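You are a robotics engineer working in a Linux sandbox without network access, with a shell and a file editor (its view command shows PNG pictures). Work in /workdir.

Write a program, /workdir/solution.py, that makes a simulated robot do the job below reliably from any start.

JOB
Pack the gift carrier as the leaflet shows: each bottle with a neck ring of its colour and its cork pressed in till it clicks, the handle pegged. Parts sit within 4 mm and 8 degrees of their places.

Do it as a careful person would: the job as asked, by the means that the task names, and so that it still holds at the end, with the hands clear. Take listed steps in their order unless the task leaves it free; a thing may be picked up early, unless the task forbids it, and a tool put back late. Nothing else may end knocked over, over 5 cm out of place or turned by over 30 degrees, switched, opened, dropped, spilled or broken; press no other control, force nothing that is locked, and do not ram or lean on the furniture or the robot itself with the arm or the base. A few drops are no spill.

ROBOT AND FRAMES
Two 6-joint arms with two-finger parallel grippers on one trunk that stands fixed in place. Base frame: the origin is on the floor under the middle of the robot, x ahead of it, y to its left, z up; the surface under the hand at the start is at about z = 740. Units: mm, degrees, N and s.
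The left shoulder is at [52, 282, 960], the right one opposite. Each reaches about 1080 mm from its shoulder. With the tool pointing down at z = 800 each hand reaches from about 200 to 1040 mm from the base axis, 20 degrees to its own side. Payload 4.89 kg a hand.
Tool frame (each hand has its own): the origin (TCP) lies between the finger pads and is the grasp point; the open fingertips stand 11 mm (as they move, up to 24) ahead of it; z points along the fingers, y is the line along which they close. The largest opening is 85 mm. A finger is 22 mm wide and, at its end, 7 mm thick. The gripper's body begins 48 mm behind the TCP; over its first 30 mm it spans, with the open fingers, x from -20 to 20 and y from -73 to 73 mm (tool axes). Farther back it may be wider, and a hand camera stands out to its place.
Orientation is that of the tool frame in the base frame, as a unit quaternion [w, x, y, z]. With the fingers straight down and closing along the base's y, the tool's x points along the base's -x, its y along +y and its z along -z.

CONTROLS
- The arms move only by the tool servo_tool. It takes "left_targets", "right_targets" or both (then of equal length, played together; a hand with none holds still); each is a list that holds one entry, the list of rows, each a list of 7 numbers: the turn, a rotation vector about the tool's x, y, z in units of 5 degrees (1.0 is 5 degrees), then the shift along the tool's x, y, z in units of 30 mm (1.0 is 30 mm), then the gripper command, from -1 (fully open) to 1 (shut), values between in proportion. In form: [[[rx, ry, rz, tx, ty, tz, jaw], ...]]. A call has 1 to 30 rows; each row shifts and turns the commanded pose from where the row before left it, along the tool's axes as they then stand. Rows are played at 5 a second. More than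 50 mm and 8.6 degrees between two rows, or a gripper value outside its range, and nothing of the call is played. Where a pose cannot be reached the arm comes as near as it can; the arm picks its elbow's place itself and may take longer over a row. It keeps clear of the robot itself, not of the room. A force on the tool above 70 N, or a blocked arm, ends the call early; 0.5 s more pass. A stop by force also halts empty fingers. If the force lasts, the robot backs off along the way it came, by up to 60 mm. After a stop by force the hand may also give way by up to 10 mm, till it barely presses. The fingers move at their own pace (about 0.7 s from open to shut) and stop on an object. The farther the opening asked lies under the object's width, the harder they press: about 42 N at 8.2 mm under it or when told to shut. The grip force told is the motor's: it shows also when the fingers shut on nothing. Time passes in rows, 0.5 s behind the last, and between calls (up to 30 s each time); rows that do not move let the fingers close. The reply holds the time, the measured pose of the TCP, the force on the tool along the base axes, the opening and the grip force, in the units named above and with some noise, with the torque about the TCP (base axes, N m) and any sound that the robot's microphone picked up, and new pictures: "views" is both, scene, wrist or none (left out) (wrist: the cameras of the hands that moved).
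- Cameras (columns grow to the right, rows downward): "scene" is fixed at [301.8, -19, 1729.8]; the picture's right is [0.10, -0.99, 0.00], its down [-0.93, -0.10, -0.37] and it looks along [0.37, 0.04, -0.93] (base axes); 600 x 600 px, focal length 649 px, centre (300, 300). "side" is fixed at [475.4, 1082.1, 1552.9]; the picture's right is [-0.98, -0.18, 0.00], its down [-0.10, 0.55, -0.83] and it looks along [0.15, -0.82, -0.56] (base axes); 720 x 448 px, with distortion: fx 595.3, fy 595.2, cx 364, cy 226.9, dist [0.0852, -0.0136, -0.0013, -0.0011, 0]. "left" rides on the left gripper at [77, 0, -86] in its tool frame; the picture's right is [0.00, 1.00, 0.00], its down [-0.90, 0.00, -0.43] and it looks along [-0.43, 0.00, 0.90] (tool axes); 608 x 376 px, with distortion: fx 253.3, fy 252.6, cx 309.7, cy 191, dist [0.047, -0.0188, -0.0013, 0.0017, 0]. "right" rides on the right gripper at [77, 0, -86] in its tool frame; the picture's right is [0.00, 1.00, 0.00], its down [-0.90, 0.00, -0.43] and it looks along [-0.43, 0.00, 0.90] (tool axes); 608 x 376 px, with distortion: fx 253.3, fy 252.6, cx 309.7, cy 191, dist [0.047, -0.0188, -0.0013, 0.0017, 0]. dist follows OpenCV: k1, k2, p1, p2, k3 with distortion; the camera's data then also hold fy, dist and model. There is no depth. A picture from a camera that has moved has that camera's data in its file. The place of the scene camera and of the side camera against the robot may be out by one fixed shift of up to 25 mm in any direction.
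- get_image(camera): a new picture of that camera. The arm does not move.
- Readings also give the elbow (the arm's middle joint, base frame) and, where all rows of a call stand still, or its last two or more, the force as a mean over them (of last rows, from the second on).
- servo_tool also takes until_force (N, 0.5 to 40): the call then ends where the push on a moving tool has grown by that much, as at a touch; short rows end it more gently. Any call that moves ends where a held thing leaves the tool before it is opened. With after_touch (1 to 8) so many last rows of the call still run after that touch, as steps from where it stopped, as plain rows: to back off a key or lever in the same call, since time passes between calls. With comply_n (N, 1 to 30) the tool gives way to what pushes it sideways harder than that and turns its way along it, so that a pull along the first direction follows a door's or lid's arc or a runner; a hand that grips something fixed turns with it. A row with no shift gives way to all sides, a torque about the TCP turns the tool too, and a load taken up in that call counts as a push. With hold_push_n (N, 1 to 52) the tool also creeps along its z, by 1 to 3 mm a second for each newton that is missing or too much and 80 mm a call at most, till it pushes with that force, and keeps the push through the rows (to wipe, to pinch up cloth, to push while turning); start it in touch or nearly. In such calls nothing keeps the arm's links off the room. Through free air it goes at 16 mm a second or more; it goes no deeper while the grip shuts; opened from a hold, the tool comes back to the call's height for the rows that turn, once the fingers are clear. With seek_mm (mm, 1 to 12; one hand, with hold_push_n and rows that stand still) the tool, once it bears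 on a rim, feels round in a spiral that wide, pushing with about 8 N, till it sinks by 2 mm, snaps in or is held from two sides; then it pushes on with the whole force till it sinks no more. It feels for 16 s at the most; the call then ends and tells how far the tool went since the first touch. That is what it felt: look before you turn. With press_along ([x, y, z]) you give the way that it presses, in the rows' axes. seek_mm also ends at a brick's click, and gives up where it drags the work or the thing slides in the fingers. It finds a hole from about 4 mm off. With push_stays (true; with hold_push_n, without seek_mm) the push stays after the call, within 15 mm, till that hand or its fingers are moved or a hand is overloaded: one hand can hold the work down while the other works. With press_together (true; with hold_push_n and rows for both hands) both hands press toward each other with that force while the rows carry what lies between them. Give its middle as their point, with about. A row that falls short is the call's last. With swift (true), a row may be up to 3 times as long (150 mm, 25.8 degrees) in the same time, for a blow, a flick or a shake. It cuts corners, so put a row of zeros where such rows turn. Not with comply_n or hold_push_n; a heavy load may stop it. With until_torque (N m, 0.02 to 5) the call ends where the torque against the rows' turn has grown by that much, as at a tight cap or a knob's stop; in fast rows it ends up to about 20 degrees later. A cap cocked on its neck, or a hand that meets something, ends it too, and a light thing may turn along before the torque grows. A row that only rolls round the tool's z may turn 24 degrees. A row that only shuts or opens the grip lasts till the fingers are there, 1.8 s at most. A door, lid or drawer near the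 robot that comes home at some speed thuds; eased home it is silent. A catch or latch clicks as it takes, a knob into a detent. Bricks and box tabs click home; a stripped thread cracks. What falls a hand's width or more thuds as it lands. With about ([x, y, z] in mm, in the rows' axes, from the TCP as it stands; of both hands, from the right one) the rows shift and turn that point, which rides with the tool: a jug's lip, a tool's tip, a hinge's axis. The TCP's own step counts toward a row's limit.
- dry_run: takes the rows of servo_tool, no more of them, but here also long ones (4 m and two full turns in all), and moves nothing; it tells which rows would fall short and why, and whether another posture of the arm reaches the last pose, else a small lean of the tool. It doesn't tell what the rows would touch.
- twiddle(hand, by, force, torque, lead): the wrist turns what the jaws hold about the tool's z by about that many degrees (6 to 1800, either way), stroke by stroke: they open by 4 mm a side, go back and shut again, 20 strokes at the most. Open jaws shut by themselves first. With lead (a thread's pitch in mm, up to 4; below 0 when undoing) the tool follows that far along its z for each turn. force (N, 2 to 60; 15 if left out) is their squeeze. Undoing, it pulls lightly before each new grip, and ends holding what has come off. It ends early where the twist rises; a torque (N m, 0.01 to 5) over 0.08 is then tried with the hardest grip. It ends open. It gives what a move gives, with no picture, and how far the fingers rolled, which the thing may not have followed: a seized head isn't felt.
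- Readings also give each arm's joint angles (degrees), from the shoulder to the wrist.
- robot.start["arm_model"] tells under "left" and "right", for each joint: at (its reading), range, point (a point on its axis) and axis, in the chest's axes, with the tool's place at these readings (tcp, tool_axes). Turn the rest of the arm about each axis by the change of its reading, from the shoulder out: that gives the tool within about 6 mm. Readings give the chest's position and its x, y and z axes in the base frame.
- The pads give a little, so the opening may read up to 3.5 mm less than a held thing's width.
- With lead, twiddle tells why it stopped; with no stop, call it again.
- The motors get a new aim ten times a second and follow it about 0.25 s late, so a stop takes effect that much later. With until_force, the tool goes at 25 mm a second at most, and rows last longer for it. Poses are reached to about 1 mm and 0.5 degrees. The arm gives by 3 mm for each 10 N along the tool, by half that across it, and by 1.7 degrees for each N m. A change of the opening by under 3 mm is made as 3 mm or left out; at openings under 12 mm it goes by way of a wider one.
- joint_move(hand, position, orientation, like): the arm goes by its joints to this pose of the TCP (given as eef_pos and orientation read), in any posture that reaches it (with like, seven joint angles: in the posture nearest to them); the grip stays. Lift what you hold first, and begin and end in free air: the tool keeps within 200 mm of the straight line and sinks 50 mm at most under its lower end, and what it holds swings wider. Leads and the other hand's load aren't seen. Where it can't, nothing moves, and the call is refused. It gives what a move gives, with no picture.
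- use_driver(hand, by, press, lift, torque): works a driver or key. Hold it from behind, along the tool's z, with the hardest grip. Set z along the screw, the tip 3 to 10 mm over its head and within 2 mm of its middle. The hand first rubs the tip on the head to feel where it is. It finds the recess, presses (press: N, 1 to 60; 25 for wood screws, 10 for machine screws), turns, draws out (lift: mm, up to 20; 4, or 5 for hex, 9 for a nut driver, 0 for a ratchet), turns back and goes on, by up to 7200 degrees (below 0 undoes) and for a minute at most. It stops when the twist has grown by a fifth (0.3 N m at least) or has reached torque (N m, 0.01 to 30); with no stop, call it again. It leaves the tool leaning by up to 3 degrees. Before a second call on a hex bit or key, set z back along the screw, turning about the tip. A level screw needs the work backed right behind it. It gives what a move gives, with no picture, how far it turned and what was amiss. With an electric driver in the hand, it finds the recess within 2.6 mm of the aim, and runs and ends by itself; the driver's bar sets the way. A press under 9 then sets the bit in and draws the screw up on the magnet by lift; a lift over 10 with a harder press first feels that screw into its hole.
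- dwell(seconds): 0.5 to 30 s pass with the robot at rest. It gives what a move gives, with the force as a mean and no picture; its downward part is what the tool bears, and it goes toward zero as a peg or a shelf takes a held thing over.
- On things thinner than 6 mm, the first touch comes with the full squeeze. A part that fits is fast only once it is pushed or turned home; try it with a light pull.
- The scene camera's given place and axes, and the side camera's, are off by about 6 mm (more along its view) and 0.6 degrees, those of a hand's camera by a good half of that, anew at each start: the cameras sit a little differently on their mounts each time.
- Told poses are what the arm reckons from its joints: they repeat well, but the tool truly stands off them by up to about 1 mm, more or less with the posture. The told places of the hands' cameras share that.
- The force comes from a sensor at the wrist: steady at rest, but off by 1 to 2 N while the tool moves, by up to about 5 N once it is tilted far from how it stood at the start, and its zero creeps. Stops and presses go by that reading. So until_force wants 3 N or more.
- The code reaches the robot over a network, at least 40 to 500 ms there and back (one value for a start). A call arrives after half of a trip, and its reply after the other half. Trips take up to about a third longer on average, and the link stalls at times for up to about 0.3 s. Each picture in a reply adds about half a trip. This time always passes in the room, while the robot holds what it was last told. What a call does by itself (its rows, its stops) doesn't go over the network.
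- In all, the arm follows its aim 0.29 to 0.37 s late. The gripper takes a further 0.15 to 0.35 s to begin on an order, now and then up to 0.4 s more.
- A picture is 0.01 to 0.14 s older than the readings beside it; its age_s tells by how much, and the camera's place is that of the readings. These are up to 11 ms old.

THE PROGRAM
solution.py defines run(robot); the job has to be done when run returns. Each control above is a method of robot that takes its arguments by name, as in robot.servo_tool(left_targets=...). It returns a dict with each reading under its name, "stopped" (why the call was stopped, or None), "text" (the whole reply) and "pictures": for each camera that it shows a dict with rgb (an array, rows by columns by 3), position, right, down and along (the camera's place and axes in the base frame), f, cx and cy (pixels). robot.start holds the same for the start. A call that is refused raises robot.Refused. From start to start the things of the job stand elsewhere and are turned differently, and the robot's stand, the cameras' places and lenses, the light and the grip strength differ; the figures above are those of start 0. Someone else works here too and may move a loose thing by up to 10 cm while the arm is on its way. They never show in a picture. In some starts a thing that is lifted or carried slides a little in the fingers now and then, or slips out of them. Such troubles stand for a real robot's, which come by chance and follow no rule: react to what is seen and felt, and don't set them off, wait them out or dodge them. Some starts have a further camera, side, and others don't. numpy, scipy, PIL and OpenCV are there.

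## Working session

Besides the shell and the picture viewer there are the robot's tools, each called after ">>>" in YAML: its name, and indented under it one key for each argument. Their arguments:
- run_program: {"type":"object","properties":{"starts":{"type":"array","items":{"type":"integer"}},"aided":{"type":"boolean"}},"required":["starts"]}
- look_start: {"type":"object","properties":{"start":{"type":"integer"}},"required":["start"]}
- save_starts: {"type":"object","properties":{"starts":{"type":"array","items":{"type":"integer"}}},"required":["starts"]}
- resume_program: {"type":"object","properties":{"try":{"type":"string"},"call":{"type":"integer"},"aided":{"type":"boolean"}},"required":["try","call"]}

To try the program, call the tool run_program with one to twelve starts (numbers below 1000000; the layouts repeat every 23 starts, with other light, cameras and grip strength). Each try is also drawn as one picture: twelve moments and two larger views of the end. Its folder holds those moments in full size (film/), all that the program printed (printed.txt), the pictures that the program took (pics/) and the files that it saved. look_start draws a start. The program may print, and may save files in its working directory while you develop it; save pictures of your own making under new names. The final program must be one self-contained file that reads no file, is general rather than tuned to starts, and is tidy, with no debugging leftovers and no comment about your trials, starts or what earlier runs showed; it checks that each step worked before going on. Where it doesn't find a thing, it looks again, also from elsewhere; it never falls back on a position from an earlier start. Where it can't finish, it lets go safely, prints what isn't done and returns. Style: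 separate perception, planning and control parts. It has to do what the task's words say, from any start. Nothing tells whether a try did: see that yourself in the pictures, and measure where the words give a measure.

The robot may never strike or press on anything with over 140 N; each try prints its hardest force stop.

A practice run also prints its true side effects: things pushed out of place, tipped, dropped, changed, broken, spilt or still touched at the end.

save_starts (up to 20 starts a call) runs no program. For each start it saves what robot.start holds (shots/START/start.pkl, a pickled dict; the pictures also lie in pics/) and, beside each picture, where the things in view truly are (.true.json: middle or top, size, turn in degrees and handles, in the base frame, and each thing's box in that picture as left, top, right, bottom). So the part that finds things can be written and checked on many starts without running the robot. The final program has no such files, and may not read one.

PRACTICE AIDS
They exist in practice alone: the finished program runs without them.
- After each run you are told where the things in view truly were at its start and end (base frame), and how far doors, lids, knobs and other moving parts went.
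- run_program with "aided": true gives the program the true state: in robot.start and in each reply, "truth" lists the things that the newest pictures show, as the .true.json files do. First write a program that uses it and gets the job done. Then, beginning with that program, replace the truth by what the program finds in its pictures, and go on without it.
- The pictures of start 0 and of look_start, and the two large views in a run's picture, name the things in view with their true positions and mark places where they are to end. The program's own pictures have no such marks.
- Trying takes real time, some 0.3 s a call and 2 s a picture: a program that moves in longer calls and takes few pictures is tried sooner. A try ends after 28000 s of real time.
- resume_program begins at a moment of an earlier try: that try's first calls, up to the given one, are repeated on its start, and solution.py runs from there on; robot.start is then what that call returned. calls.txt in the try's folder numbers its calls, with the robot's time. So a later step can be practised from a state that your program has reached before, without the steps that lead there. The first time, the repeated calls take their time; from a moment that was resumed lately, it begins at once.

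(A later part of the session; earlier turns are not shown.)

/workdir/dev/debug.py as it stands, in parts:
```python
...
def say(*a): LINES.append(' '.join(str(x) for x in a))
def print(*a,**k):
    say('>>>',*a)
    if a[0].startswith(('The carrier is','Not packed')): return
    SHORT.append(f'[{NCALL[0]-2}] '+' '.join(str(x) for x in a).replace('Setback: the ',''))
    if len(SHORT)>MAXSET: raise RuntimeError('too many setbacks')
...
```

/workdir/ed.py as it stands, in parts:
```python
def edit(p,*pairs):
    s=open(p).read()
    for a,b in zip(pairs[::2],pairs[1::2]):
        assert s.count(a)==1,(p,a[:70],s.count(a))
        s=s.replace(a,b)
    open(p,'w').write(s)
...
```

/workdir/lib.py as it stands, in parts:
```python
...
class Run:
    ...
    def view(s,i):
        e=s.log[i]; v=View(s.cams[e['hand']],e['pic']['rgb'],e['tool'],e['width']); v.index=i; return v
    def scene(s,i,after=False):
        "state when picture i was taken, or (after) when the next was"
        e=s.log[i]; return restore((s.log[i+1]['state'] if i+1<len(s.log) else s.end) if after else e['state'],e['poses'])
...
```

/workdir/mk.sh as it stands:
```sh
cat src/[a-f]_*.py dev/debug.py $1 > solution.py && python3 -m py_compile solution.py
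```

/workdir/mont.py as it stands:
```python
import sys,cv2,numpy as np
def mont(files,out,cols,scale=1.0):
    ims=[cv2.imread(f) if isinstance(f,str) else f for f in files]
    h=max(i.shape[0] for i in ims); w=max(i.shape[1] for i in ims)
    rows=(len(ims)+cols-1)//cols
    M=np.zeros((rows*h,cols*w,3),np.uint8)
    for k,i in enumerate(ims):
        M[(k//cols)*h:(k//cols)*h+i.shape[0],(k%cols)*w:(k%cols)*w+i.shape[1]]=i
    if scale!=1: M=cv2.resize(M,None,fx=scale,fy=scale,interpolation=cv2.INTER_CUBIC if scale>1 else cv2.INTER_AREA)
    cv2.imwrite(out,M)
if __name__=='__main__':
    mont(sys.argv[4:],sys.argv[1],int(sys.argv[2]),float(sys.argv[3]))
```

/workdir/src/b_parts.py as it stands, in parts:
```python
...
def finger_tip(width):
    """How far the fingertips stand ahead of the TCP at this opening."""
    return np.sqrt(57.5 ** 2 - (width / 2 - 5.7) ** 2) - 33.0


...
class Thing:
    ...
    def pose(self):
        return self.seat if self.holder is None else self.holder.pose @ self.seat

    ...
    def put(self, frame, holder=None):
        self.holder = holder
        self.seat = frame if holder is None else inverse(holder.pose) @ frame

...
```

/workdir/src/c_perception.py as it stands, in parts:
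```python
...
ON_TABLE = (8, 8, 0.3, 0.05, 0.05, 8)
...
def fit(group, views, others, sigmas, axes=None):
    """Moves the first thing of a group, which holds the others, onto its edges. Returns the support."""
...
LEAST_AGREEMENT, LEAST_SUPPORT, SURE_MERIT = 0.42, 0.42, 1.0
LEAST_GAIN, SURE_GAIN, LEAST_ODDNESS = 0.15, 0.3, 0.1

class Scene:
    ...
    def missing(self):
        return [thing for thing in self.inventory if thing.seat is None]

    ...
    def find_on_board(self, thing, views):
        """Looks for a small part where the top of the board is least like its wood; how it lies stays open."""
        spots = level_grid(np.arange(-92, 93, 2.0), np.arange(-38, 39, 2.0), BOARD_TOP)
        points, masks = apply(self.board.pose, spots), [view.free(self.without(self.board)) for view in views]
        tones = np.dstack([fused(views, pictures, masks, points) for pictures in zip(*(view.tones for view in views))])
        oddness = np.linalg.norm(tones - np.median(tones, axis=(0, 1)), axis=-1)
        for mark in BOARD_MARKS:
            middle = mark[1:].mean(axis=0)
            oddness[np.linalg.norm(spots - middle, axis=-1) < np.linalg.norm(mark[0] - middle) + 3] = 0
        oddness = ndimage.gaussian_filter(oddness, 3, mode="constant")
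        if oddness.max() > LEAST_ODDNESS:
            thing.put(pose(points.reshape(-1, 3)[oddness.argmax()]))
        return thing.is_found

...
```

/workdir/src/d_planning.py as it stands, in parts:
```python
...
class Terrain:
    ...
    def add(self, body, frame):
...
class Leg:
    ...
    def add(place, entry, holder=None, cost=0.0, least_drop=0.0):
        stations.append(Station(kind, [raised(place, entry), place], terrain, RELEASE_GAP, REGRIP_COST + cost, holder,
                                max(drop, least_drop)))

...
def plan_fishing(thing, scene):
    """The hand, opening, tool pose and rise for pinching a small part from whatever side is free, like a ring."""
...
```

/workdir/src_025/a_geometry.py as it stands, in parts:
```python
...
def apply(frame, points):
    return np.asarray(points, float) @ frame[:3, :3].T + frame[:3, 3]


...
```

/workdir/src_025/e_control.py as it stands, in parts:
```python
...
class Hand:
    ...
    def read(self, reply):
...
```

```bash
cd /workdir && sed -n 301,590p src/d_planning.py; cat ed.py; cat t30.py; cat t40.py t39.py; cat lib.py
```

```text
    def rate(self, arm, grip, choices):
        """The cost of each of these turns of a grip for one arm, and the height from which it comes down."""
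        terrain, shut, opened = self.terrain, hand_points(grip.width), hand_points(grip.width, grip.width + self.gap)
        firsts, tools = self.way[0] @ choices, arm.within_reach(self.sweep[:, None] @ choices)
        costs = terrain.crowding(tools[-1], opened) + terrain.crowding(tools[:-1], shut).max(axis=0, initial=0)
        costs += 1.5 * (1 - tools[-1, :, 2, 2] ** 2) - 0.5 * tools[-1, :, 2, 0] + terrain.dislike(arm, firsts)
        lows = np.maximum(terrain.rise(firsts, opened), self.headroom)
        highs = np.maximum(lows, terrain.rise(self.way[0], thing_points(self.kind), TRAVEL_HEIGHT))
        leans = arm.lean(np.array([firsts, raised(firsts, lows)]))
        descent = np.array([arm.leaned(raised(firsts, share * lows), (1 - share, share) @ leans) for share in (0.4, 0.7, 1)])
        if leans.any():
            load = apply(inverse(grip.pose), thing_points(self.kind)) if len(self.way) > 1 else opened
            costs += (terrain.crowding(descent, np.vstack([shut, load])).max(axis=0) + leans.sum(axis=0) / 4).clip(
                max=np.where(leans.any(axis=0), np.inf, 0))
        low = terrain.slack(arm, np.concatenate([tools, descent])).min(axis=0)
        high = np.minimum(low, terrain.slack(arm, raised(firsts, highs)))
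        costs += 0.5 + 3 * (1 - np.clip((low + high) / 100, -0.3, 1)) ** 2
        return np.where(low > 0, costs, np.inf), np.where(high > 0, highs, lows)


@lru_cache(maxsize=None)
def thing_points(kind):
    return surface_points(kind.shape.solids, 6.0)


@dataclass
class Leg:
    """One hand carries the thing with one grip, given as it is turned on the thing at either end.

    The fingers come down open by gap; lift and hover are the heights over the two ends from which the hand looks first.
    """
    cost: float
    hand: str
    width: float
    gap: float
    end: Station
    take: np.ndarray
    lift: float
    leave: np.ndarray
    hover: float


def best_leg(start, end, limit=np.inf):
    best = None
    for grip in grips(start.kind):
        if grip.cost >= limit:
            break
        if start.known.get(grip) == {}:
            continue
        for hand, (leave_cost, *leaving) in end.stances(grip).items():
            if grip.cost + leave_cost < limit and hand in start.stances(grip):
                take_cost, *taking = start.stances(grip)[hand]
                if grip.cost + take_cost + leave_cost < limit:
                    limit = grip.cost + take_cost + leave_cost
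                    best = Leg(limit, hand, grip.width, start.gap, end, *taking, *leaving)
    return best


def plan_legs(start, goals, stops):
    """The cheapest chain of legs from the start to one of the goals, by way of the stops if need be."""
    best, limit = None, np.inf
    chains = {start: (0.0, [])}
    for _ in range(MOST_LEGS):
        for (station, (cost, legs)), goal in itertools.product(chains.items(), goals):
            leg = best_leg(station, goal, limit - cost - goal.cost)
            if leg:
                best, limit = legs + [leg], cost + leg.cost + goal.cost
        longer = {}
        for station, (cost, legs) in chains.items():
            for stop in stops() if limit > cost + REGRIP_COST + 2 else ():
                known = longer.get(stop.for_taking, (np.inf,))[0]
                leg = best_leg(station, stop, min(limit, known) - cost - stop.cost - 2)
                if leg:
                    longer[stop.for_taking] = (cost + leg.cost + stop.cost, legs + [leg])
        chains = longer
    return best


def spare_seats(thing, scene):
    """The free slots of the rack or holes of the board that take this part, as (holder, seat on it)."""
    holder, seats = scene.rack if thing.kind in DIVIDERS else scene.board, SPARE_SEATS.get(thing.kind, [])
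    if thing.kind in DIVIDERS and abs(thing.pose[2, 1]) > 0.3:
        seats = [seat @ shift(z=47.5) @ turn("y", tilt) @ shift(z=-26) for seat in seats for tilt in (90, -90)] + seats
    taken = [apply(other.seat, other.kind.shape.middle) for other in scene.without(thing) if other.holder is holder]
    return [(holder, seat) for seat in seats if holder.is_found
            and all(np.linalg.norm(apply(seat, thing.kind.shape.middle)[:2] - spot[:2]) > 20 for spot in taken)]


def stopping_places(thing, scene, terrain, drop=0.0):
    """Free places at which the thing can be set down to take it anew, with another grip or the other hand."""
    kind, stations = thing.kind, []

    def add(place, entry, holder=None, cost=0.0, least_drop=0.0):
        stations.append(Station(kind, [raised(place, entry), place], terrain, RELEASE_GAP, REGRIP_COST + cost, holder,
                                max(drop, least_drop)))

    for holder, seat in spare_seats(thing, scene):
        add(holder.pose @ seat, 21, holder)
    for spot in free_spots(kind, scene, terrain):
        for yaw in kind.yaws(kind.rests[0], 60) if kind not in DIVIDERS else ():
            add(shift(*spot, TABLE) @ turn("z", yaw), 16, cost=3.0 if kind in (CORK, PEG) else 0.0)
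        for yaw in range(0, 360, 60) if thing.pose[2, 2] < 0.9 and 90 in kind.tilts else ():
            lying = kind.rests[kind.tilts.index(90)]
            add(shift(*spot, TABLE) @ turn("z", yaw) @ lying, 16, least_drop=kind.is_small * (16 - lying[2, 3]))
    return stations


def free_spots(kind, scene, terrain):
    """Up to three roomy spots on the table that both hands reach well."""
    room = ndimage.distance_transform_edt(terrain.maps[0][::10, ::10] < TABLE + 3) * 10
    spots = np.stack(np.indices(room.shape), axis=-1) * 10.0 + terrain.ORIGIN
    farthest = np.max([np.linalg.norm(spots - arm.shoulder[:2], axis=-1) for arm in ARMS.values()], axis=0)
    merit = np.minimum(room - kind.shape.radius, 90) - 0.6 * np.abs(farthest - 680)
    edge = -scene.table.distance(np.insert(spots, 2, TABLE, axis=-1))
    merit[np.minimum(room, edge - 50) < kind.shape.radius * (0.4 if kind is BOTTLE else 1) + 22] = -np.inf
    for _ in range(3):
        spot = spots[np.unravel_index(np.argmax(merit), merit.shape)]
        if merit.max() > -np.inf:
            yield spot
        merit[np.linalg.norm(spots - spot, axis=-1) < 110] = -np.inf


# ---- Routes through free air ----

def stretch(arm, a, b):
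    """Closely spaced poses from a to b; the tool turns about the vertical the way that its last joint allows."""
    swing = wrap(heading(b[:3, 1]) - heading(a[:3, 1]))
    spins = arm.solve(np.array([a, b]))[1]
    bearings = [heading(frame[:3, 3] - arm.shoulder) for frame in (a, b)]
    swing += 360 * np.round((spins[1] - spins[0] + bearings[1] - bearings[0] - swing) / 360)
    rest = rotation_vector(inverse(a) @ turn("z", -swing) @ b)
    count = int(max(np.linalg.norm(b[:3, 3] - a[:3, 3]) / 8, abs(swing) / 3, np.linalg.norm(rest) / 2)) + 2
    shares = np.linspace(0, 1, count)[:, None]
    frames = np.tile(np.eye(4), (count, 1, 1))
    frames[:, :3, 3] = a[:3, 3] + shares * (b[:3, 3] - a[:3, 3])
    frames[:, :3, :3] = (Rotation.from_rotvec(shares * swing * UP, degrees=True).as_matrix() @ a[:3, :3]
                         @ Rotation.from_rotvec(shares * rest, degrees=True).as_matrix())
    return frames


def waypoints(arm, lows):
    """Ways between two poses to choose from: level ones, the lowest first, and then ones with a bend."""
    for level in np.arange(780, CEILING, 20):
        yield [raised(frame, max(0.0, level - frame[2, 3])) for frame in lows]
    direct, chance = stretch(arm, *lows), np.random.default_rng(0)
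    for _ in range(300):
        via = direct[int(chance.uniform(0.0, 1.0) * len(direct))].copy()
        via[:3, 3] += chance.uniform(0, 0.3) * (arm.shoulder - via[:3, 3]) + chance.uniform(-80, 80, 3)
        via[2, 3] = chance.uniform(min(frame[2, 3] for frame in lows), CEILING)
        first, last = (raised(frame, max(0.0, chance.uniform(-150, 150))) for frame in lows)
        yield [first, via, last]


def plan_route(arm, start, end, points, terrain):
    """Stretches that lead up from the start, over everything, and down to the end; None if there is no such way."""
    least = min(0.0, *arm.solve(arm.within_reach(np.array([start, end])))[0]) - 1
    for floor in (TRAVEL_HEIGHT, 135.0, 90.0, 50.0, 0.0):
        lows = [raised(frame, terrain.rise(frame, points, floor) + 0.1) for frame in (start, end)]
        for way in waypoints(arm, lows) if arm.solve(arm.within_reach(np.array(lows)))[0].min() >= least else ():
            route = [stretch(arm, a, b) for a, b in zip([start] + way, way + [end])]
            high, upright = arm.within_reach(np.concatenate(route[1:-1])), np.concatenate([route[0], route[-1]])
            if (terrain.slack(arm, high).min() >= least and np.abs(np.diff(arm.solve(high)[1])).max() < 40
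                    and terrain.rise(high, points, floor).max() <= 0
                    and terrain.crowding(arm.within_reach(upright)[arm.lean(upright) > 1], points).sum() < np.inf):
                return [frames for frames in route if max(separation(frames[0], frames[-1])) > 0.5]
    return None


# ---- What the leaflet shows ----

PACKING_ORDER = (LOWER_DIVIDER, UPPER_DIVIDER, BOTTLE, RING, CORK, BAR, PEG)
BOTTLE_CELLS = {"red": [(-CELL, CELL), (CELL, -CELL)], "yellow": [(CELL, CELL), (-CELL, -CELL)]}
ENTRY_HEIGHTS = {LOWER_DIVIDER: 43.0, UPPER_DIVIDER: 58.0, BOTTLE: 60.0, RING: 37.0, CORK: 20.0, PEG: 22.0}
SAFE_DROPS = {BOTTLE: (0, 5), RING: (0, 6, 14), CORK: (0, 6), PEG: (0, 4, 8)}
RING_SEAT, CORK_SEAT = shift(z=89.5), shift(z=106)
BAR_SEAT = shift(z=152.3)
PEG_SEATS = [shift(66 * side, 0, -3) for side in SIDES]


def ways_in(kind, seat):
    """The last stretches on which a thing can reach its seat, as lists of the poses at which to look and go on."""
    if kind is LOWER_DIVIDER:
        return [[raised(seat @ turn("z", twist), 90), raised(seat, ENTRY_HEIGHTS[kind]), seat]
                for twist in (18, -18, 35, -35)]
    if kind is BAR:
        return [[seat @ shift(side * distance) for distance in (145, 135, 126, 98, 68, 39, 29, 23)] for side in SIDES]
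    return [[raised(seat, ENTRY_HEIGHTS[kind]), seat]]


def open_seats(thing, scene):
    """The places that the leaflet shows for this part and that are still free, as (holder, seat on it)."""
    carrier, bottles = scene.carrier, scene.of(BOTTLE)
    seats = {LOWER_DIVIDER: [(carrier, shift(z=CARRIER_FLOOR))],
             UPPER_DIVIDER: [(carrier, shift(z=CARRIER_FLOOR) @ turn("z", 90))],
             BOTTLE: [(carrier, shift(x, y, CARRIER_FLOOR)) for x, y in BOTTLE_CELLS.get(thing.colour, ())],
             RING: [(bottle, RING_SEAT) for bottle in bottles if bottle.colour == thing.colour],
             CORK: [(bottle, CORK_SEAT) for bottle in bottles],
             BAR: [(carrier, BAR_SEAT)],
             PEG: [(scene.of(BAR)[0], seat) for seat in PEG_SEATS]}[thing.kind]
    taken = [other.pose for other in scene.of(thing.kind) if other.is_packed]
    return [(holder, seat) for holder, seat in seats
            if all(separation(holder.pose @ seat, frame)[0] > 20 for frame in taken)]


def seat_below(thing, scene):
    """The free seat, if any, into which a part would drop from where it is, as (holder, seat on it)."""
    for holder, seat in spare_seats(thing, scene) + (open_seats(thing, scene) if scene.carrier.is_found else []):
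        frame = holder.pose @ seat
        aside = np.linalg.norm((apply(frame, thing.kind.shape.middle) - thing.middle)[:2])
        if aside < 20 and frame[:3, 2] @ thing.pose[:3, 2] > 0.8:
            return holder, seat
    return None


def goals_for(thing, scene, terrain):
    return [Station(thing.kind, way, terrain, RELEASE_GAP, holder=holder, drop=drop)
            for drop in SAFE_DROPS.get(thing.kind, [0]) for holder, seat in open_seats(thing, scene)
            for way in ways_in(thing.kind, holder.pose @ seat)]


def plan_packing(thing, scene):
    """The legs that bring a part from where it is to one of its places in the carrier; None if there are none."""
    terrain = Terrain(scene, thing)
    goals, stops = goals_for(thing, scene, terrain), lru_cache(lambda: stopping_places(thing, scene, terrain))
    roomy, tight = (Station(thing.kind, [thing.pose], terrain, gap) for gap in (APPROACH_GAP, TIGHT_GAP))
    return plan_legs(roomy, goals, stops) or plan_legs(tight, goals, stops)


def plan_leaving(thing, scene, may_pack=True):
    """For a part in a hand, gripped as it is: the leg to its place in the carrier, or else to a stopping place."""
    terrain, hand, legs = Terrain(scene, thing), thing.holder.name, []
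    grip = Grip(inverse(thing.seat), thing.width)
    stations = [station for drop in (0, 5, 10) for station in stopping_places(thing, scene, terrain, drop)]
    for station in stations + (goals_for(thing, scene, terrain) if may_pack else []):
        if hand in station.stances(grip):
            cost, *leaving = station.stances(grip)[hand]
            legs.append(Leg(cost + 2 * station.cost, hand, grip.width, 0.0, station, grip.pose, 0.0, *leaving))
    return min(legs, key=lambda leg: leg.cost, default=None)


def plan_setting_down(thing, points, scene):
    """The tool pose, tilted as it is, at which the hand and its load (these points) come lowest over a free spot."""
    hand, terrain = thing.holder, Terrain(scene, thing)
    tools = np.array([shift(*spot) @ turn("z", yaw) @ shift(*-thing.middle[:2]) @ hand.aim
                      for spot in [*free_spots(thing.kind, scene, terrain), thing.middle[:2]]
                      for yaw in range(0, 360, 30)])
    tools = raised(tools, terrain.depths(tools, points, [0])[0].max(axis=-1))
    slack = np.min([terrain.slack(hand.arm, raised(tools, height)) for height in (0, TRAVEL_HEIGHT)], axis=0)
    return tools[np.argmax(np.minimum(slack, 60) - 100 * (slack < 0) - 3 * tools[:, 2, 3])]


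def plan_centring(bar, scene):
    """The leg that slides the bar, which rests in both slots, to their middle."""
    terrain = Terrain(scene, bar)
    seat = min(scene.carrier.pose @ BAR_SEAT @ BAR.symmetries, key=lambda frame: separation(frame, bar.pose)[1])
    start, end = (Station(BAR, [frame], terrain, APPROACH_GAP, holder=scene.carrier) for frame in (bar.pose, seat))
    return best_leg(start, end)


def best_stance(station, choices):
    """The hand that best takes one of these grips at the station, the grip as it is turned, and the rise; or None."""
    options = [(grip.cost + cost, hand, choice, rise)
               for grip in choices for hand, (cost, choice, rise) in station.stances(grip).items()]
    return min(options, key=lambda option: option[0])[1:] if options else None


def plan_pressing(thing, scene):
    """The stance that puts shut fingertips on the middle of the thing's top."""
    top = shift(z=thing.kind.shape.corners[:, 2].max())
    tips = [Grip(top @ turn("y", tilt) @ DOWN @ shift(np.sign(tilt) * (PAD_HALF_WIDTH - 1), 0, -finger_tip(0)), 0.0,
                 abs(tilt) / 30) for tilt in range(-40, 41, 10)]
    return best_stance(Station(thing.kind, [thing.pose], Terrain(scene, thing), 0.0), tips)


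def plan_fishing(thing, scene):
    """The hand, opening, tool pose and rise for pinching a small part from whatever side is free, like a ring."""
    place = shift(*thing.middle[:2], apply(thing.pose, thing.kind.shape.corners)[:, 2].min())
    terrain = Terrain(scene, thing)
    for gap in (APPROACH_GAP, TIGHT_GAP) if thing.kind.is_small else ():
        stance = best_stance(Station(RING, [place], terrain, gap), grips(RING))
        if stance:
            return stance[0], RING.holds[0].width + gap, place @ stance[1], stance[2]
    return None
def edit(p,*pairs):
    s=open(p).read()
    for a,b in zip(pairs[::2],pairs[1::2]):
        assert s.count(a)==1,(p,a[:70],s.count(a))
        s=s.replace(a,b)
    open(p,'w').write(s)
def span(p,a,b,new):
    s=open(p).read(); i=s.index(a); j=s.index(b,i) if b else len(s); open(p,'w').write(s[:i]+new+s[j:])
A,B,C,D,E,F=['/workdir/src/'+n+'.py' for n in ('a_geometry','b_parts','c_perception','d_planning','e_control','f_job')]
from lib import *
import json,resource
from PIL import Image
d=sys.argv[1]
views=[];cams={}
for f in sorted(glob.glob(f'runs/{d}/pics/*.json')):
    n=os.path.basename(f)
    if n.startswith('000'): continue
    p=json.load(open(f)); p['rgb']=np.array(Image.open(f[:-5]+'.png').convert('RGB'))
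    h=n[4:-5]
    cams.setdefault(h,Camera(p))
    R=np.array([p['right'],p['down'],p['along']],float).T
    R=Rotation.from_matrix(R).as_matrix()
    views.append(View(cams[h],p['rgb'],pose(p['position'],R)@inverse(CAMERA_MOUNT),85.3))
views=views[:14]
sc=Scene(); t=time.time()
sc.first_survey(views); print(time.time()-t, resource.getrusage(0).ru_maxrss/1000)
for th in sc.inventory: print(th, th.is_found and th.middle)
sc.tell_dividers_apart(views); print(time.time()-t)
th=sc.of(LOWER_DIVIDER)[0]
legs=plan_packing(th,sc); print(time.time()-t, legs and [(l.hand,l.cost) for l in legs], resource.getrusage(0).ru_maxrss/1000)
pickle.dump([(None if t.seat is None else t.seat.copy(), None if t.holder is None else sc.inventory.index(t.holder)) for t in sc.inventory],open('/tmp/s46.pkl','wb'))
from lib import *
for name in ('023_start62','023_start64'):
    r=Run(name); n=len(r.log); sc=r.scene(n-1); t=sc.of(UPPER_DIVIDER)[0]; sc.search([r.view(i) for i in range(n-3,n)],sc.missing)
    print(t.middle); legs=plan_packing(t,sc); print(legs and [(l.hand,l.width,round(l.cost)) for l in legs])
from lib import *
import re
for name in sys.argv[1:]:
    r=Run(name); L=open(f'runs/{name}/log.txt').read().split('\n')
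    takes=[(l,int(re.match(r'\s+v(\d+)',L[k+1])[1])) for k,l in enumerate(L) if l.startswith('TAKE') and re.match(r'\s+v(\d+)',L[k+1])]
    def tr(sc,t,holder,seat,idx):
        views=[r.view(i) for i in idx]; keep=t.holder,t.seat; t.holder,t.seat=holder,seat
        views=[v for v in views if sc.shows(t,v)]
        e=fit([t],views,sc.things,FALLEN_BACK,t.pose@pose(t.kind.shape.middle)); t.holder,t.seat=keep; return round(e,2)
    i=[i for l,i in takes if 'slot-down' in l][0]; sc=r.scene(i); t=sc.of(LOWER_DIVIDER)[0]; seat=r.scene(14).of(LOWER_DIVIDER)[0].seat
    out=['absent divider',tr(sc,t,sc.rack,seat,[i]),tr(sc,t,sc.rack,seat,[i+1])]
    sc=r.scene(14); out+=['present',[tr(sc,t,sc.rack,t.seat,range(k,k+7)) for t in sc.group(sc.rack)[1:] for k in (0,7)]]
    for kind in (CORK,PEG): out+=[kind.name,[tr(sc,sc.of(kind)[0],sc.board,s,range(14)) for s in SPARE_SEATS[kind]]]
    print(name[9:],*out,flush=True)
import glob,pickle,sys,time,os
for _f in sorted(glob.glob('/workdir/src/[a-f]_*.py')): exec(compile(open(_f).read(),_f,'exec'))
from mont import mont
np.set_printoptions(precision=2,suppress=True,linewidth=200)
def mkviews(V):
    cams={}; out=[]
    for v in V:
        h=v['hand']; p=v['pic']
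        if h not in cams: cams[h]=Camera(p)
        R=Rotation.from_matrix(np.array([p['right'],p['down'],p['along']],float).T@CAMERA_MOUNT[:3,:3].T).as_matrix()
        w=View(cams[h],p['rgb'],pose(v['st'][h+'_eef_pos'],R),v['st'][h+'_gripper_width']); w.hand=h; w.tag=v['tag']; out.append(w)
    return out,cams
def draw(view,things,k=2,crop=None,gamma=1.0):
    im=cv2.resize((255*(view.image[...,::-1].clip(0,255)/255)**gamma).astype(np.uint8),None,fx=k,fy=k,interpolation=cv2.INTER_CUBIC)
    for t in things:
        for u in view.project(view.edges(t,things)[0]): 
            cv2.circle(im,tuple(np.round((u+.5)*k-.5).astype(int)),0 if k<3 else 1,(0,255,0),-1)
    if crop is not None:
        u=view.project(np.array(crop[0],float)); im=cv2.getRectSubPix(im,(int(crop[1]*k),int(crop[1]*k)),tuple(map(float,(u+.5)*k)))
    return im
class FakeHand:
    def __init__(s,name,p): s.name,s.pose=name,p
def restore(state,poses):
    sc=Scene(); H={n:FakeHand(n,p) for n,p in poses.items()}
    for t,(seat,h) in zip(sc.inventory,state): t.seat=seat; t.holder=None if h is None else H[h] if isinstance(h,str) else sc.inventory[h]
    sc.table=box((380,1250),(-650,750),(0,2000)); return sc
class Run:
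    def __init__(s,name):
        s.log,s.end=pickle.load(open(f'runs/{name}/log.pkl','rb')); s.cams={}
        for e in s.log: s.cams.setdefault(e['hand'],Camera(e['pic']))
        for e in s.log: s.cams[e['hand']].mount=e['mount']
    def view(s,i):
        e=s.log[i]; v=View(s.cams[e['hand']],e['pic']['rgb'],e['tool'],e['width']); v.index=i; return v
    def scene(s,i,after=False):
        "state when picture i was taken, or (after) when the next was"
        e=s.log[i]; return restore((s.log[i+1]['state'] if i+1<len(s.log) else s.end) if after else e['state'],e['poses'])
def show(name,idx,k=1.5,cols=2,out='v/a.png',box=None,after=True,dots=True):
    r=Run(name); o=[]
    for i in idx:
        im=draw(r.view(i),r.scene(i,after).things if dots else [],k,gamma=.8)
        if box: im=im[int(box[1]*k):int(box[3]*k),int(box[0]*k):int(box[2]*k)].copy()
        cv2.putText(im,str(i),(5,20),0,.7,(0,255,255),2); o.append(im)
    mont(o,out,cols)
```

```bash
cd /workdir && python3 - <<'E'
from ed import *
edit(C,'LEAST_GAIN, SURE_GAIN, LEAST_ODDNESS = 0.15, 0.3, 0.1','LEAST_GAIN, SURE_GAIN, LEAST_ODDNESS = 0.15, 0.3, 0.2')
E
cat >> dev/e10.py <<'E'
_gf=ndimage.gaussian_filter
def _gf2(a,*b,**k):
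    r=_gf(a,*b,**k); say('  oddness %.3f'%r.max()); return r
ndimage.gaussian_filter=_gf2
E
sh mk.sh dev/e10.py
```

```text
(no output)
```

>>> run_program:
  starts: [62,64,75]
  aided: true

```text
start 62: the program ran to its end; ended at 1263 s after 396 calls; force stops 0; side effects: none; picture: runs/026_start62/film.png
truly, at the start (base frame, mm): bottle carrier middle [844.0, 222.0, 828.0], turned -99.0 degrees; slotted divider middle [815.0, 385.0, 772.0], turned -83.0 degrees; slotted divider middle [858.0, 391.0, 772.0], turned -83.0 degrees; small sloe gin bottle middle [547.0, 262.0, 800.0], turned -139.0 degrees; neck ring middle [633.0, 97.0, 746.0], turned 89.0 degrees; small sloe gin bottle middle [956.0, 327.0, 800.0], turned -166.0 degrees; neck ring middle [680.0, 195.0, 746.0], turned 136.0 degrees; small elderflower bottle middle [978.0, 180.0, 800.0], turned -178.0 degrees; neck ring middle [692.0, -20.0, 746.0], turned -159.0 degrees; small elderflower bottle middle [622.0, 445.0, 800.0], turned 144.0 degrees; neck ring middle [745.0, 345.0, 746.0], turned 5.0 degrees; handle bar middle [964.0, -25.0, 746.0], turned 153.0 degrees; brass peg middle [911.0, 126.0, 754.0], turned 165.0 degrees; brass peg middle [726.0, 25.0, 754.0], turned -75.0 degrees; cork stopper middle [716.0, 124.0, 753.0], turned -180.0 degrees; cork stopper middle [954.0, 110.0, 753.0], turned 40.0 degrees
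truly, at the end (base frame, mm): bottle carrier middle [844.0, 222.0, 828.0], turned -99.0 degrees; slotted divider middle [815.0, 385.0, 772.0], turned -83.0 degrees; slotted divider middle [858.0, 391.0, 772.0], turned -83.0 degrees; small sloe gin bottle middle [547.0, 262.0, 800.0], turned -139.0 degrees; neck ring middle [508.0, -208.0, 756.0], turned 90.0 degrees; small sloe gin bottle middle [956.0, 327.0, 800.0], turned -166.0 degrees; neck ring middle [680.0, 195.0, 746.0], turned 136.0 degrees; small elderflower bottle middle [978.0, 180.0, 800.0], turned -178.0 degrees; neck ring middle [563.0, -42.0, 746.0], turned -84.0 degrees; small elderflower bottle middle [622.0, 445.0, 800.0], turned 144.0 degrees; neck ring middle [745.0, 345.0, 746.0], turned 5.0 degrees; handle bar middle [964.0, -25.0, 746.0], turned 153.0 degrees; brass peg middle [911.0, 126.0, 754.0], turned 165.0 degrees; brass peg middle [511.0, 90.0, 747.0], turned -90.0 degrees; cork stopper middle [716.0, 124.0, 753.0], turned -180.0 degrees; cork stopper middle [551.0, 42.0, 750.0], turned 54.0 degrees
cork: [503. -89. 750.] peg: [503.  88. 747.] yellow ring: [563. -42. 746.] peg: [510.  90. 747.] cork: [550.  41. 750.] red ring: [ 508. -208.  756.] axis 0.0 | packed 0 home 0

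start 64: the program ran to its end; ended at 1281 s after 402 calls; force stops 0; side effects: none; picture: runs/026_start64/film.png
truly, at the start (base frame, mm): 
truly, at the end (base frame, mm): 
cork: [508.  94. 752.] peg: [577.  10. 754.] [259] left hand was stopped on its way: stopped in row 4 (left hand): the held thing left the tool; the commanded pose is now the measured one yellow ring: [ 854.  272. 1012.] peg: [510. -87. 746.] cork: [561. -42. 752.] red ring: [681.   2. 756.] axis 0.0 | packed 0 home 0

start 75: the program ran to its end; ended at 1043 s after 377 calls; force stops 0; side effects: none; picture: runs/026_start75/film.png
truly, at the start (base frame, mm): bottle carrier middle [795.0, 5.0, 828.0], turned -89.0 degrees; slotted divider middle [639.0, 178.0, 772.0], turned -106.0 degrees; slotted divider middle [681.0, 166.0, 772.0], turned -106.0 degrees; small sloe gin bottle middle [677.0, 289.0, 800.0], turned 26.0 degrees; neck ring middle [864.0, 114.0, 746.0], turned 123.0 degrees; small sloe gin bottle middle [908.0, -34.0, 800.0], turned -180.0 degrees; neck ring middle [605.0, -165.0, 746.0], turned -180.0 degrees; small elderflower bottle middle [670.0, 31.0, 800.0], turned -83.0 degrees; neck ring middle [937.0, -102.0, 746.0], turned -20.0 degrees; small elderflower bottle middle [812.0, 179.0, 800.0], turned -71.0 degrees; neck ring middle [940.0, -258.0, 746.0], turned 156.0 degrees; handle bar middle [861.0, -197.0, 746.0], turned -79.0 degrees; brass peg middle [618.0, -5.0, 754.0], turned 10.0 degrees; brass peg middle [926.0, -172.0, 754.0], turned -19.0 degrees; cork stopper middle [560.0, 42.0, 753.0], turned -1.0 degrees; cork stopper middle [627.0, -242.0, 753.0], turned 20.0 degrees
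truly, at the end (base frame, mm): bottle carrier middle [795.0, 5.0, 828.0], turned -89.0 degrees; slotted divider middle [639.0, 178.0, 772.0], turned -106.0 degrees; slotted divider middle [681.0, 166.0, 772.0], turned -106.0 degrees; small sloe gin bottle middle [677.0, 289.0, 800.0], turned 26.0 degrees; neck ring middle [864.0, 114.0, 746.0], turned 123.0 degrees; small sloe gin bottle middle [908.0, -34.0, 800.0], turned -180.0 degrees; neck ring middle [461.0, 240.0, 756.0], turned -90.0 degrees; small elderflower bottle middle [670.0, 31.0, 800.0], turned -83.0 degrees; neck ring middle [937.0, -102.0, 746.0], turned -20.0 degrees; small elderflower bottle middle [812.0, 179.0, 800.0], turned -71.0 degrees; neck ring middle [526.0, -71.0, 746.0], turned -41.0 degrees; handle bar middle [861.0, -197.0, 746.0], turned -79.0 degrees; brass peg middle [618.0, -5.0, 754.0], turned 10.0 degrees; brass peg middle [452.0, 130.0, 747.0], turned -91.0 degrees; cork stopper middle [560.0, 42.0, 753.0], turned -1.0 degrees; cork stopper middle [627.0, -242.0, 753.0], turned 20.0 degrees
cork: [ 447. -126.  750.] peg: [452. 130. 746.] yellow ring: [526. -71. 746.] [255] peg has moved cork: [510.  88. 750.] [360] red ring has slipped out of the fingers red ring: [461. 241. 756.] axis -0.0 | packed 0 home 0
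```

```bash
cd /workdir && for s in 62 64 75; do echo == $s; grep -E "oddness|FISH|search|>>>|TAKE|  open|!" runs/026_start$s/log.txt | cut -c1-170; done
```

```text
== 62
  search 14 ['rack', 'red bottle', 'red bottle', 'yellow bottle', 'yellow bottle', 'handle bar', 'red ring', 'red ring', 'yellow ring', 'yellow ring', 'cork', 'cork', 'co
  search 14 []
TAKE cork [ 740.2 -125.7  739.7] call 31 t81 right c3.7 +60/-60>-4/130 tip [ 5. -0. 17.]
    open 0 23.7 grip 42.7 F [-3.  -0.9  2.5]
  search 3 ['cork']
  search 6 ['cork']
  search 9 ['cork']
  search 12 ['cork']
  search 14 ['cork']
  oddness 0.664
FISH cork [849.3 -48.9 773.7] call 90
    open 0 29.5 grip 42.7 F [0.1 0.2 0.3]
  search 3 [('cork', [503.0, -89.0, 750.0], np.float64(0.4))]
TAKE peg [725.7  25.3 739.8] call 112 t369 left c7.5 +60/-120>-12/-170 tip [ 2.5 -0.  18. ]
    open 0 14.0 grip 43.3 F [-0.7 -1.4  3.2]
  search 3 ['peg']
  search 6 ['peg']
  search 9 ['peg']
  search 12 ['peg']
  search 14 ['peg']
  oddness 0.593
FISH peg [847.2  63.1 774.4] call 167
    open 0 13.6 grip 42.9 F [0.1 0.2 0.3]
  search 3 [('peg', [503.0, 88.0, 747.0], np.float64(-0.0))]
TAKE yellow ring [692.2 -19.7 740.3] call 189 t615 left c2.7 +10/30>+10/105 tip [2.4 0.6 3. ]
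    open 0 31.6 grip 43.0 F [0.3 0.5 0.7]
  search 3 ['yellow ring']
  search 6 ['yellow ring']
  search 9 ['yellow ring']
  search 12 ['yellow ring']
  search 14 ['yellow ring']
  oddness 0.697
FISH yellow ring [839.2  11.1 766.7] call 249
    open 0 32.1 grip 41.9 F [ 0.5  0.5 -0.1]
  search 3 [('yellow ring', [563.0, -42.0, 746.0], np.float64(1.0))]
TAKE peg [489.7  85.1 746.7] call 272 t888 right c2.5 -0/-169>+18/180 tip [ 2.5 -0.  21. ]
    open 0 13.6 grip 42.8 F [-0.6  0.  -0.1]
  search 3 [('peg', [513.0, 89.0, 747.0], np.float64(-0.0))]
FISH peg [512.8  89.1 746.9] call 301
    open 0 13.6 grip 42.2 F [-0.  -0.5  1.6]
  search 3 [('peg', [510.0, 90.0, 747.0], np.float64(-0.0))]
TAKE cork [954.2 110.7 739.7] call 323 t1046 left c2.5 -30/-0>+34/-0 tip [ 2.5  0.  15.5]
    open 0 23.9 grip 42.8 F [ 0.9  0.6 -1.4]
  search 3 [('cork', [550.0, 39.0, 750.0], np.float64(0.4))]
FISH cork [549.6  38.9 749.7] call 349
    open 0 23.9 grip 42.7 F [ 0.2  0.1 -0.1]
  search 3 [('cork', [550.0, 41.0, 750.0], np.float64(0.4))]
TAKE red ring [632.8  96.7 740.2] call 371 t1191 right c5.7 -30/-45>+60/-0 tip [5.  0.  7.5]
    open 0 30.8 grip 42.8 F [ 0.5 -0.5 -0.1]
  search 3 [('red ring', [508.0, -208.0, 756.0], np.float64(0.0))]
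== 64
  search 14 ['rack', 'red bottle', 'red bottle', 'yellow bottle', 'yellow bottle', 'handle bar', 'red ring', 'red ring', 'yellow ring', 'yellow ring', 'cork', 'cork', 'co
  search 14 []
TAKE cork [668.5  12.6 739.6] call 31 t80 right c3.7 +60/-45>-4/130 tip [ 5. -0. 17.]
    open 0 24.0 grip 31.6 F [-0.5  1.4 -0.1]
  search 3 ['cork']
  search 6 ['cork']
  search 9 ['cork']
  search 12 ['cork']
  search 14 ['cork']
  oddness 0.750
FISH cork [851.  -49.7 773.3] call 89
    open 0 25.2 grip 31.9 F [-0.2  0.3 -0.4]
  search 3 [('cork', [508.0, 94.0, 752.0], np.float64(0.0))]
TAKE peg [716.  121.9 739.5] call 112 t366 left c7.4 +60/-90>-12/-170 tip [ 2.5 -0.  18. ]
    open 0 14.0 grip 31.8 F [0.4 1.  0.7]
  search 3 ['peg']
  search 6 ['peg']
  search 9 ['peg']
  search 12 ['peg']
  search 14 ['peg']
  oddness 0.613
FISH peg [847.   64.3 773.9] call 168
    open 0 14.0 grip 32.1 F [ 0.  -0.2  0.7]
  search 3 [('peg', [577.0, 10.0, 754.0], np.float64(-1.0))]
TAKE yellow ring [730.7 180.  739.8] call 191 t618 left c3.2 +0/0>+0/-165 tip [0.  0.  1.5]
    open 0 31.6 grip 31.5 F [-0.   0.2  0.7]
  search 3 ['yellow ring']
  search 6 ['yellow ring']
  search 9 ['yellow ring']
  search 12 ['yellow ring']
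  search 14 ['yellow ring']
  oddness 0.710
FISH yellow ring [839.    8.3 766.2] call 252
    open 0 0.0 grip 21.5 F [0.2 1.2 4.9]
      ! 259 stopped in row 4 (left hand): the held thing left the tool; the commanded pose is now the measured one |  
>>> Setback: the left hand was stopped on its way: stopped in row 4 (left hand): the held thing left the tool; the commanded pose is now the measured one
  search 3 []
TAKE peg [596.3 -94.2 739.6] call 266 t858 left c3.1 +50/180>-22/180 tip [ 2.5 -0.  16.5]
    open 0 13.6 grip 31.5 F [0.7 0.7 1.6]
  search 3 [('peg', [513.0, -92.0, 747.0], np.float64(-0.0))]
FISH peg [512.6 -92.5 746.9] call 294
    open 0 14.0 grip 31.8 F [ 0.1 -0.2 -0.6]
  search 3 [('peg', [510.0, -87.0, 746.0], np.float64(0.3))]
TAKE cork [649.3  94.1 739.4] call 316 t1007 right c1.9 -20/60>+44/-0 tip [ 2.5  0.  14. ]
    open 0 23.6 grip 31.6 F [ 0.2 -0.3 -0.6]
  search 3 [('cork', [517.0, -201.0, 752.0], np.float64(-0.0))]
FISH cork [ 516.7 -200.6  751.8] call 341
    open 0 23.6 grip 31.5 F [0.8 0.6 1.2]
  search 3 [('cork', [561.0, -42.0, 752.0], np.float64(0.0))]
TAKE red ring [715.1 -52.4 739.8] call 364 t1154 right c9.0 +60/-90>-30/180 tip [ 5. -0. 12.]
    open 0 31.2 grip 31.9 F [-0.1  0.6 -1.2]
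  search 3 [('red ring', [681.0, 2.0, 756.0], np.float64(0.0))]
== 75
  search 14 ['rack', 'red bottle', 'red bottle', 'yellow bottle', 'yellow bottle', 'handle bar', 'red ring', 'red ring', 'yellow ring', 'yellow ring', 'cork', 'cork', 'co
  search 14 []
TAKE cork [ 687.3 -116.3  739.7] call 31 t71 right c2.7 +40/-30>-24/130 tip [ 2.5 -0.  15.5]
    open 0 24.1 grip 43.3 F [-0.8  1.4 -1.3]
  search 3 ['cork']
  search 6 ['cork']
  search 9 ['cork']
  search 12 ['cork']
  search 14 ['cork']
  oddness 0.825
FISH cork [ 799.3 -244.9  773.8] call 81
    open 0 24.4 grip 44.2 F [0.5 0.4 1.4]
  search 3 [('cork', [447.0, -126.0, 750.0], np.float64(0.4))]
TAKE peg [ 926.4 -172.   739.8] call 103 t289 right c6.8 -50/75>+22/10 tip [ 2.5  0.  16.5]
    open 0 14.0 grip 43.8 F [ 2.4 -0.6  0.4]
  search 3 ['peg']
  search 6 ['peg']
  search 9 ['peg']
  search 12 ['peg']
  search 14 ['peg']
  oddness 0.642
FISH peg [ 793.3 -128.9  774.4] call 154
    open 0 13.7 grip 43.8 F [0.3 0.2 1.8]
  search 3 [('peg', [452.0, 130.0, 746.0], np.float64(0.3))]
TAKE yellow ring [ 940.5 -257.8  740.2] call 177 t498 right c2.7 +10/-150>+10/15 tip [ 0.6 -2.4  3. ]
    open 0 31.6 grip 44.1 F [ 0.5 -0.3  1.1]
  search 3 ['yellow ring']
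  search 6 ['yellow ring']
  search 9 ['yellow ring']
  search 12 ['yellow ring']
  search 14 ['yellow ring']
  oddness 0.636
FISH yellow ring [ 785.3 -184.9  766.7] call 230
    open 0 31.6 grip 44.0 F [-0.4  0.9 -0. ]
  search 3 [('yellow ring', [526.0, -71.0, 746.0], np.float64(1.0))]
TAKE peg [439.2 131.9 741.4] call 252 t699 left c2.3 +12/-7>+12/-0 tip [ 2.5  0.  18. ]
>>> Setback: the peg has moved
TAKE cork [ 632.5 -101.4  739.7] call 255 t704 left c2.2 -20/-60>+44/-0 tip [ 2.5  0.  14. ]
    open 0 24.1 grip 43.6 F [-0.3 -0.8 -0.8]
  search 3 [('cork', [510.0, 94.0, 750.0], np.float64(0.4))]
FISH cork [509.6  93.8 749.6] call 280
    open 0 24.4 grip 43.9 F [0.7 0.1 0.5]
  search 3 [('cork', [510.0, 88.0, 750.0], np.float64(0.4))]
TAKE red ring [ 605.  -164.5  739.9] call 302 t829 left c6.2 -40/-75>+50/-0 tip [5. 0. 9.]
    open 0 30.8 grip 43.5 F [-0.6 -0.9 -1.1]
  search 3 ['red ring']
  search 6 ['red ring']
  search 9 ['red ring']
  search 12 ['red ring']
  search 14 ['red ring']
  oddness 0.269
FISH red ring [ 751.3 -132.9  766.7] call 354
    open 0 0.0 grip 35.1 F [-0.1  0.8  0.3]
>>> Setback: the red ring has slipped out of the fingers
  search 3 ['red ring']
  search 6 [('red ring', [461.0, 241.0, 756.0], np.float64(-0.0))]
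```

View /workdir/runs/026_start64/film.png

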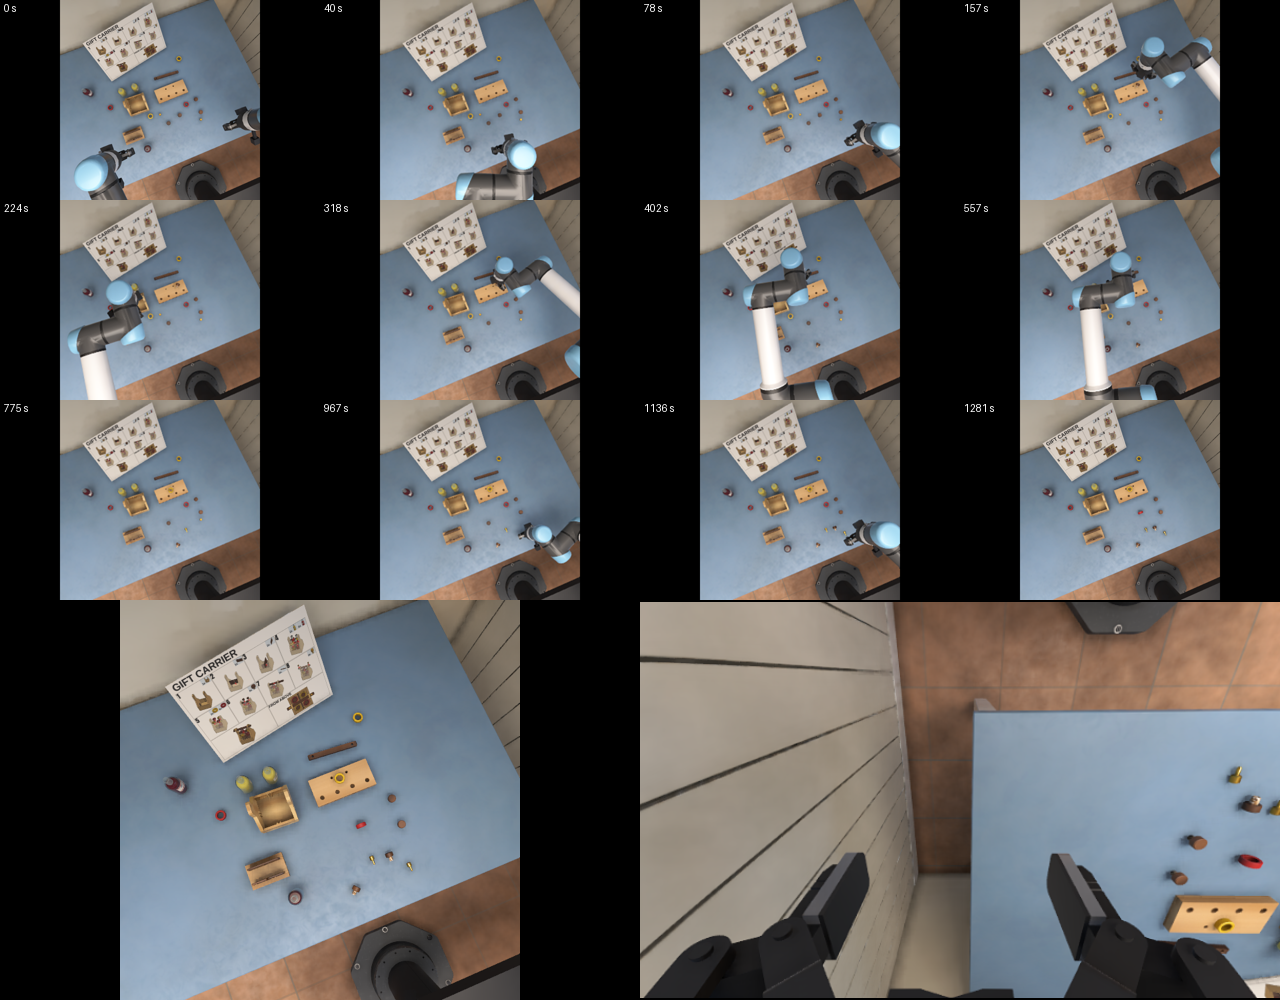

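```bash
cd /workdir && grep -n -A8 "FISH yellow" runs/026_start64/log.txt | cut -c1-200; grep -n -A5 "FISH yellow" runs/026_start62/log.txt | cut -c1-200; sed -n '250,262p' runs/026_start64/calls.txt | cut -c1-250; ls runs/026_start64; python3 - <<'E'
from lib import *
r=Run('026_start64')
for i,e in enumerate(r.log):
    if 245<e['call']<268 and e['truth']:
        print(i,e['call'],[(u['name'],u['centre']) for u in e['truth'] if 'ring' in u['name'] and abs(u['centre'][0]-840)<60 and abs(u['centre'][1])<60])
E
```

```text
49:FISH yellow ring [839.    8.3 766.2] call 252
50-    feel 257 HIT [0.3 0.7 4.9] F [0.8 0.6 0.6] M [-60 110   0]
51-    open 0 0.0 grip 21.5 F [0.2 1.2 4.9]
52-      ! 259 stopped in row 4 (left hand): the held thing left the tool; the commanded pose is now the measured one |  
53->>> Setback: the left hand was stopped on its way: stopped in row 4 (left hand): the held thing left the tool; the commanded pose is now the measured one
54-  search 3 []
55-TAKE peg [596.3 -94.2 739.6] call 266 t858 left c3.1 +50/180>-22/180 tip [ 2.5 -0.  16.5]
56-    v71 peg ok [ 0.6 -1.2  0.   0.   0.   0. ] e0.41 c0.82 
57-    v72 peg ok [-0.4  1.4 -0.  -0.  -0.  -0. ] e0.76 c0.00 
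49:FISH yellow ring [839.2  11.1 766.7] call 249
50-    feel 254 free [0.7 1.7 0.5] F [ 0.5  0.5 -0.3] M [-120   70   20]
51-    open 0 32.1 grip 41.9 F [ 0.5  0.5 -0.1]
52-    feel 260 free [ 1.1 -0.7 -0.2] F [ 0.4  0.8 -0.2] M [-150   50   20]
53-  search 3 [('yellow ring', [563.0, -42.0, 746.0], np.float64(1.0))]
54-TAKE peg [489.7  85.1 746.7] call 272 t888 right c2.5 -0/-169>+18/180 tip [ 2.5 -0.  21. ]
250 809.6 s servo_tool
251 812.1 s servo_tool
252 813.2 s servo_tool
253 818.2 s servo_tool
254 824.6 s servo_tool
255 826.4 s servo_tool
256 833.3 s servo_tool
257 837.3 s servo_tool
258 839.2 s servo_tool
259 840.7 s servo_tool
260 843.1 s servo_tool
261 848.6 s servo_tool
262 849.7 s servo_tool
calls.txt
film
film.png
log.pkl
log.txt
pics
printed.txt
solution.py
```

```bash
cd /workdir && export OMP_NUM_THREADS=1 && python3 - <<'E'
from lib import *
r=Run('026_start64')
idx=[i for i,e in enumerate(r.log) if 200<e['call']<254]
print(idx)
sc=r.scene(idx[-1]); t=sc.missing[0]; print(t)
views=[r.view(i) for i in idx[-14:]]
print(sc.find_on_board(t,views), t.middle)
plan=plan_fishing(t,sc); print(plan[0],plan[1],plan[2],plan[3], apply(plan[2],[0,0,finger_tip(32)]))
print(fit([t],views,sc.things,ON_TABLE[:2]+(3,.05,.05,.05)), t.middle, sc.board.middle)
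E
```

```text
[54, 55, 56, 57, 58, 59, 60, 61, 62, 63, 64, 65, 66, 67]
yellow ring
True [838.95   8.31 766.24]
left 48.0 [[  0.49  -0.87   0.09 839.4 ]
 [ -0.85  -0.5   -0.15   7.53]
 [  0.17   0.    -0.98 787.95]
 [  0.     0.     0.     1.  ]] 174.76477352042082 [841.45   3.98 764.74]
0.6899966123746492 [830.31   3.97 766.16] [824.98   4.31 749.7 ]
```

```bash
cd /workdir && export OMP_NUM_THREADS=1 && python3 - <<'E'
from ed import *
edit(C,'''            thing.put(pose(points.reshape(-1, 3)[oddness.argmax()]))
''','''            labels = ndimage.label(oddness > oddness.max() / 2)[0]
            thing.put(pose(points[labels == labels.flat[oddness.argmax()]].mean(axis=0)))
''','LEAST_GAIN, SURE_GAIN, LEAST_ODDNESS = 0.15, 0.3, 0.2','LEAST_GAIN, SURE_GAIN, LEAST_ODDNESS = 0.15, 0.3, 0.35')
E
cat > t41.py <<'E'
from lib import *
import re
for s in (62,64,75):
    r=Run(f'026_start{s}')
    calls=[int(l.split()[-1]) for l in open(f'runs/026_start{s}/log.txt') if l.startswith('FISH')][:3]
    for c in calls:
        idx=[i for i,e in enumerate(r.log) if e['call']<=c][-14:]
        sc=r.scene(idx[-1]); t=sc.missing[0]
        views=[r.view(i) for i in idx]
        ok=sc.find_on_board(t,views); est=t.middle
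        tr=[u['centre'] for e in r.log[idx[0]:idx[-1]+1] for u in e['truth'] or [] if t.kind.name in u['name'] and np.linalg.norm(u['centre']-est)<30]
        print(s,t,ok,est,tr[:1])
E
python3 t41.py
```

```text
62 cork True [849.67 -49.02 773.69] []
62 peg True [847.19  64.16 774.44] [[840.0, 62.0, 768.0]]
62 yellow ring True [835.37   5.79 766.69] [[832.0, 5.0, 767.0]]
64 cork True [850.29 -48.3  773.27] []
64 peg True [846.19  64.73 773.9 ] []
64 yellow ring True [833.97   4.06 766.22] []
75 cork True [ 798.44 -245.1   773.75] []
75 peg True [ 793.6  -127.82  774.44] [[785.0, -130.0, 768.0]]
75 yellow ring True [ 784.23 -194.01  766.74] [[781.0, -195.0, 767.0]]
```

```bash
cd /workdir && cat src/[a-f]_*.py > /tmp/all.py && awk 'length>120{print FILENAME": "FNR": "length}' src/*.py; python3 - <<'E'
import re,ast
s=open('/tmp/all.py').read(); t=ast.parse(s)
names=set()
for n in ast.walk(t):
    if isinstance(n,(ast.FunctionDef,ast.ClassDef)): names.add(n.name)
    if isinstance(n,ast.Name) and isinstance(n.ctx,ast.Store): names.add(n.id)
    if isinstance(n,ast.Attribute) and isinstance(n.ctx,ast.Store): names.add(n.attr)
    if isinstance(n,ast.arg): names.add(n.arg)
print([n for n in names if len(re.findall(r'\b'+n+r'\b',s))<2])
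E
```

```text
src/b_parts.py: 156: 128
src/b_parts.py: 198: 124
src/c_perception.py: 253: 124
src/c_perception.py: 464: 125
src/c_perception.py: 475: 121
src/c_perception.py: 517: 123
src/d_planning.py: 70: 121
src/d_planning.py: 155: 121
src/d_planning.py: 311: 125
src/e_control.py: 103: 122
['__str__', 'run']
```

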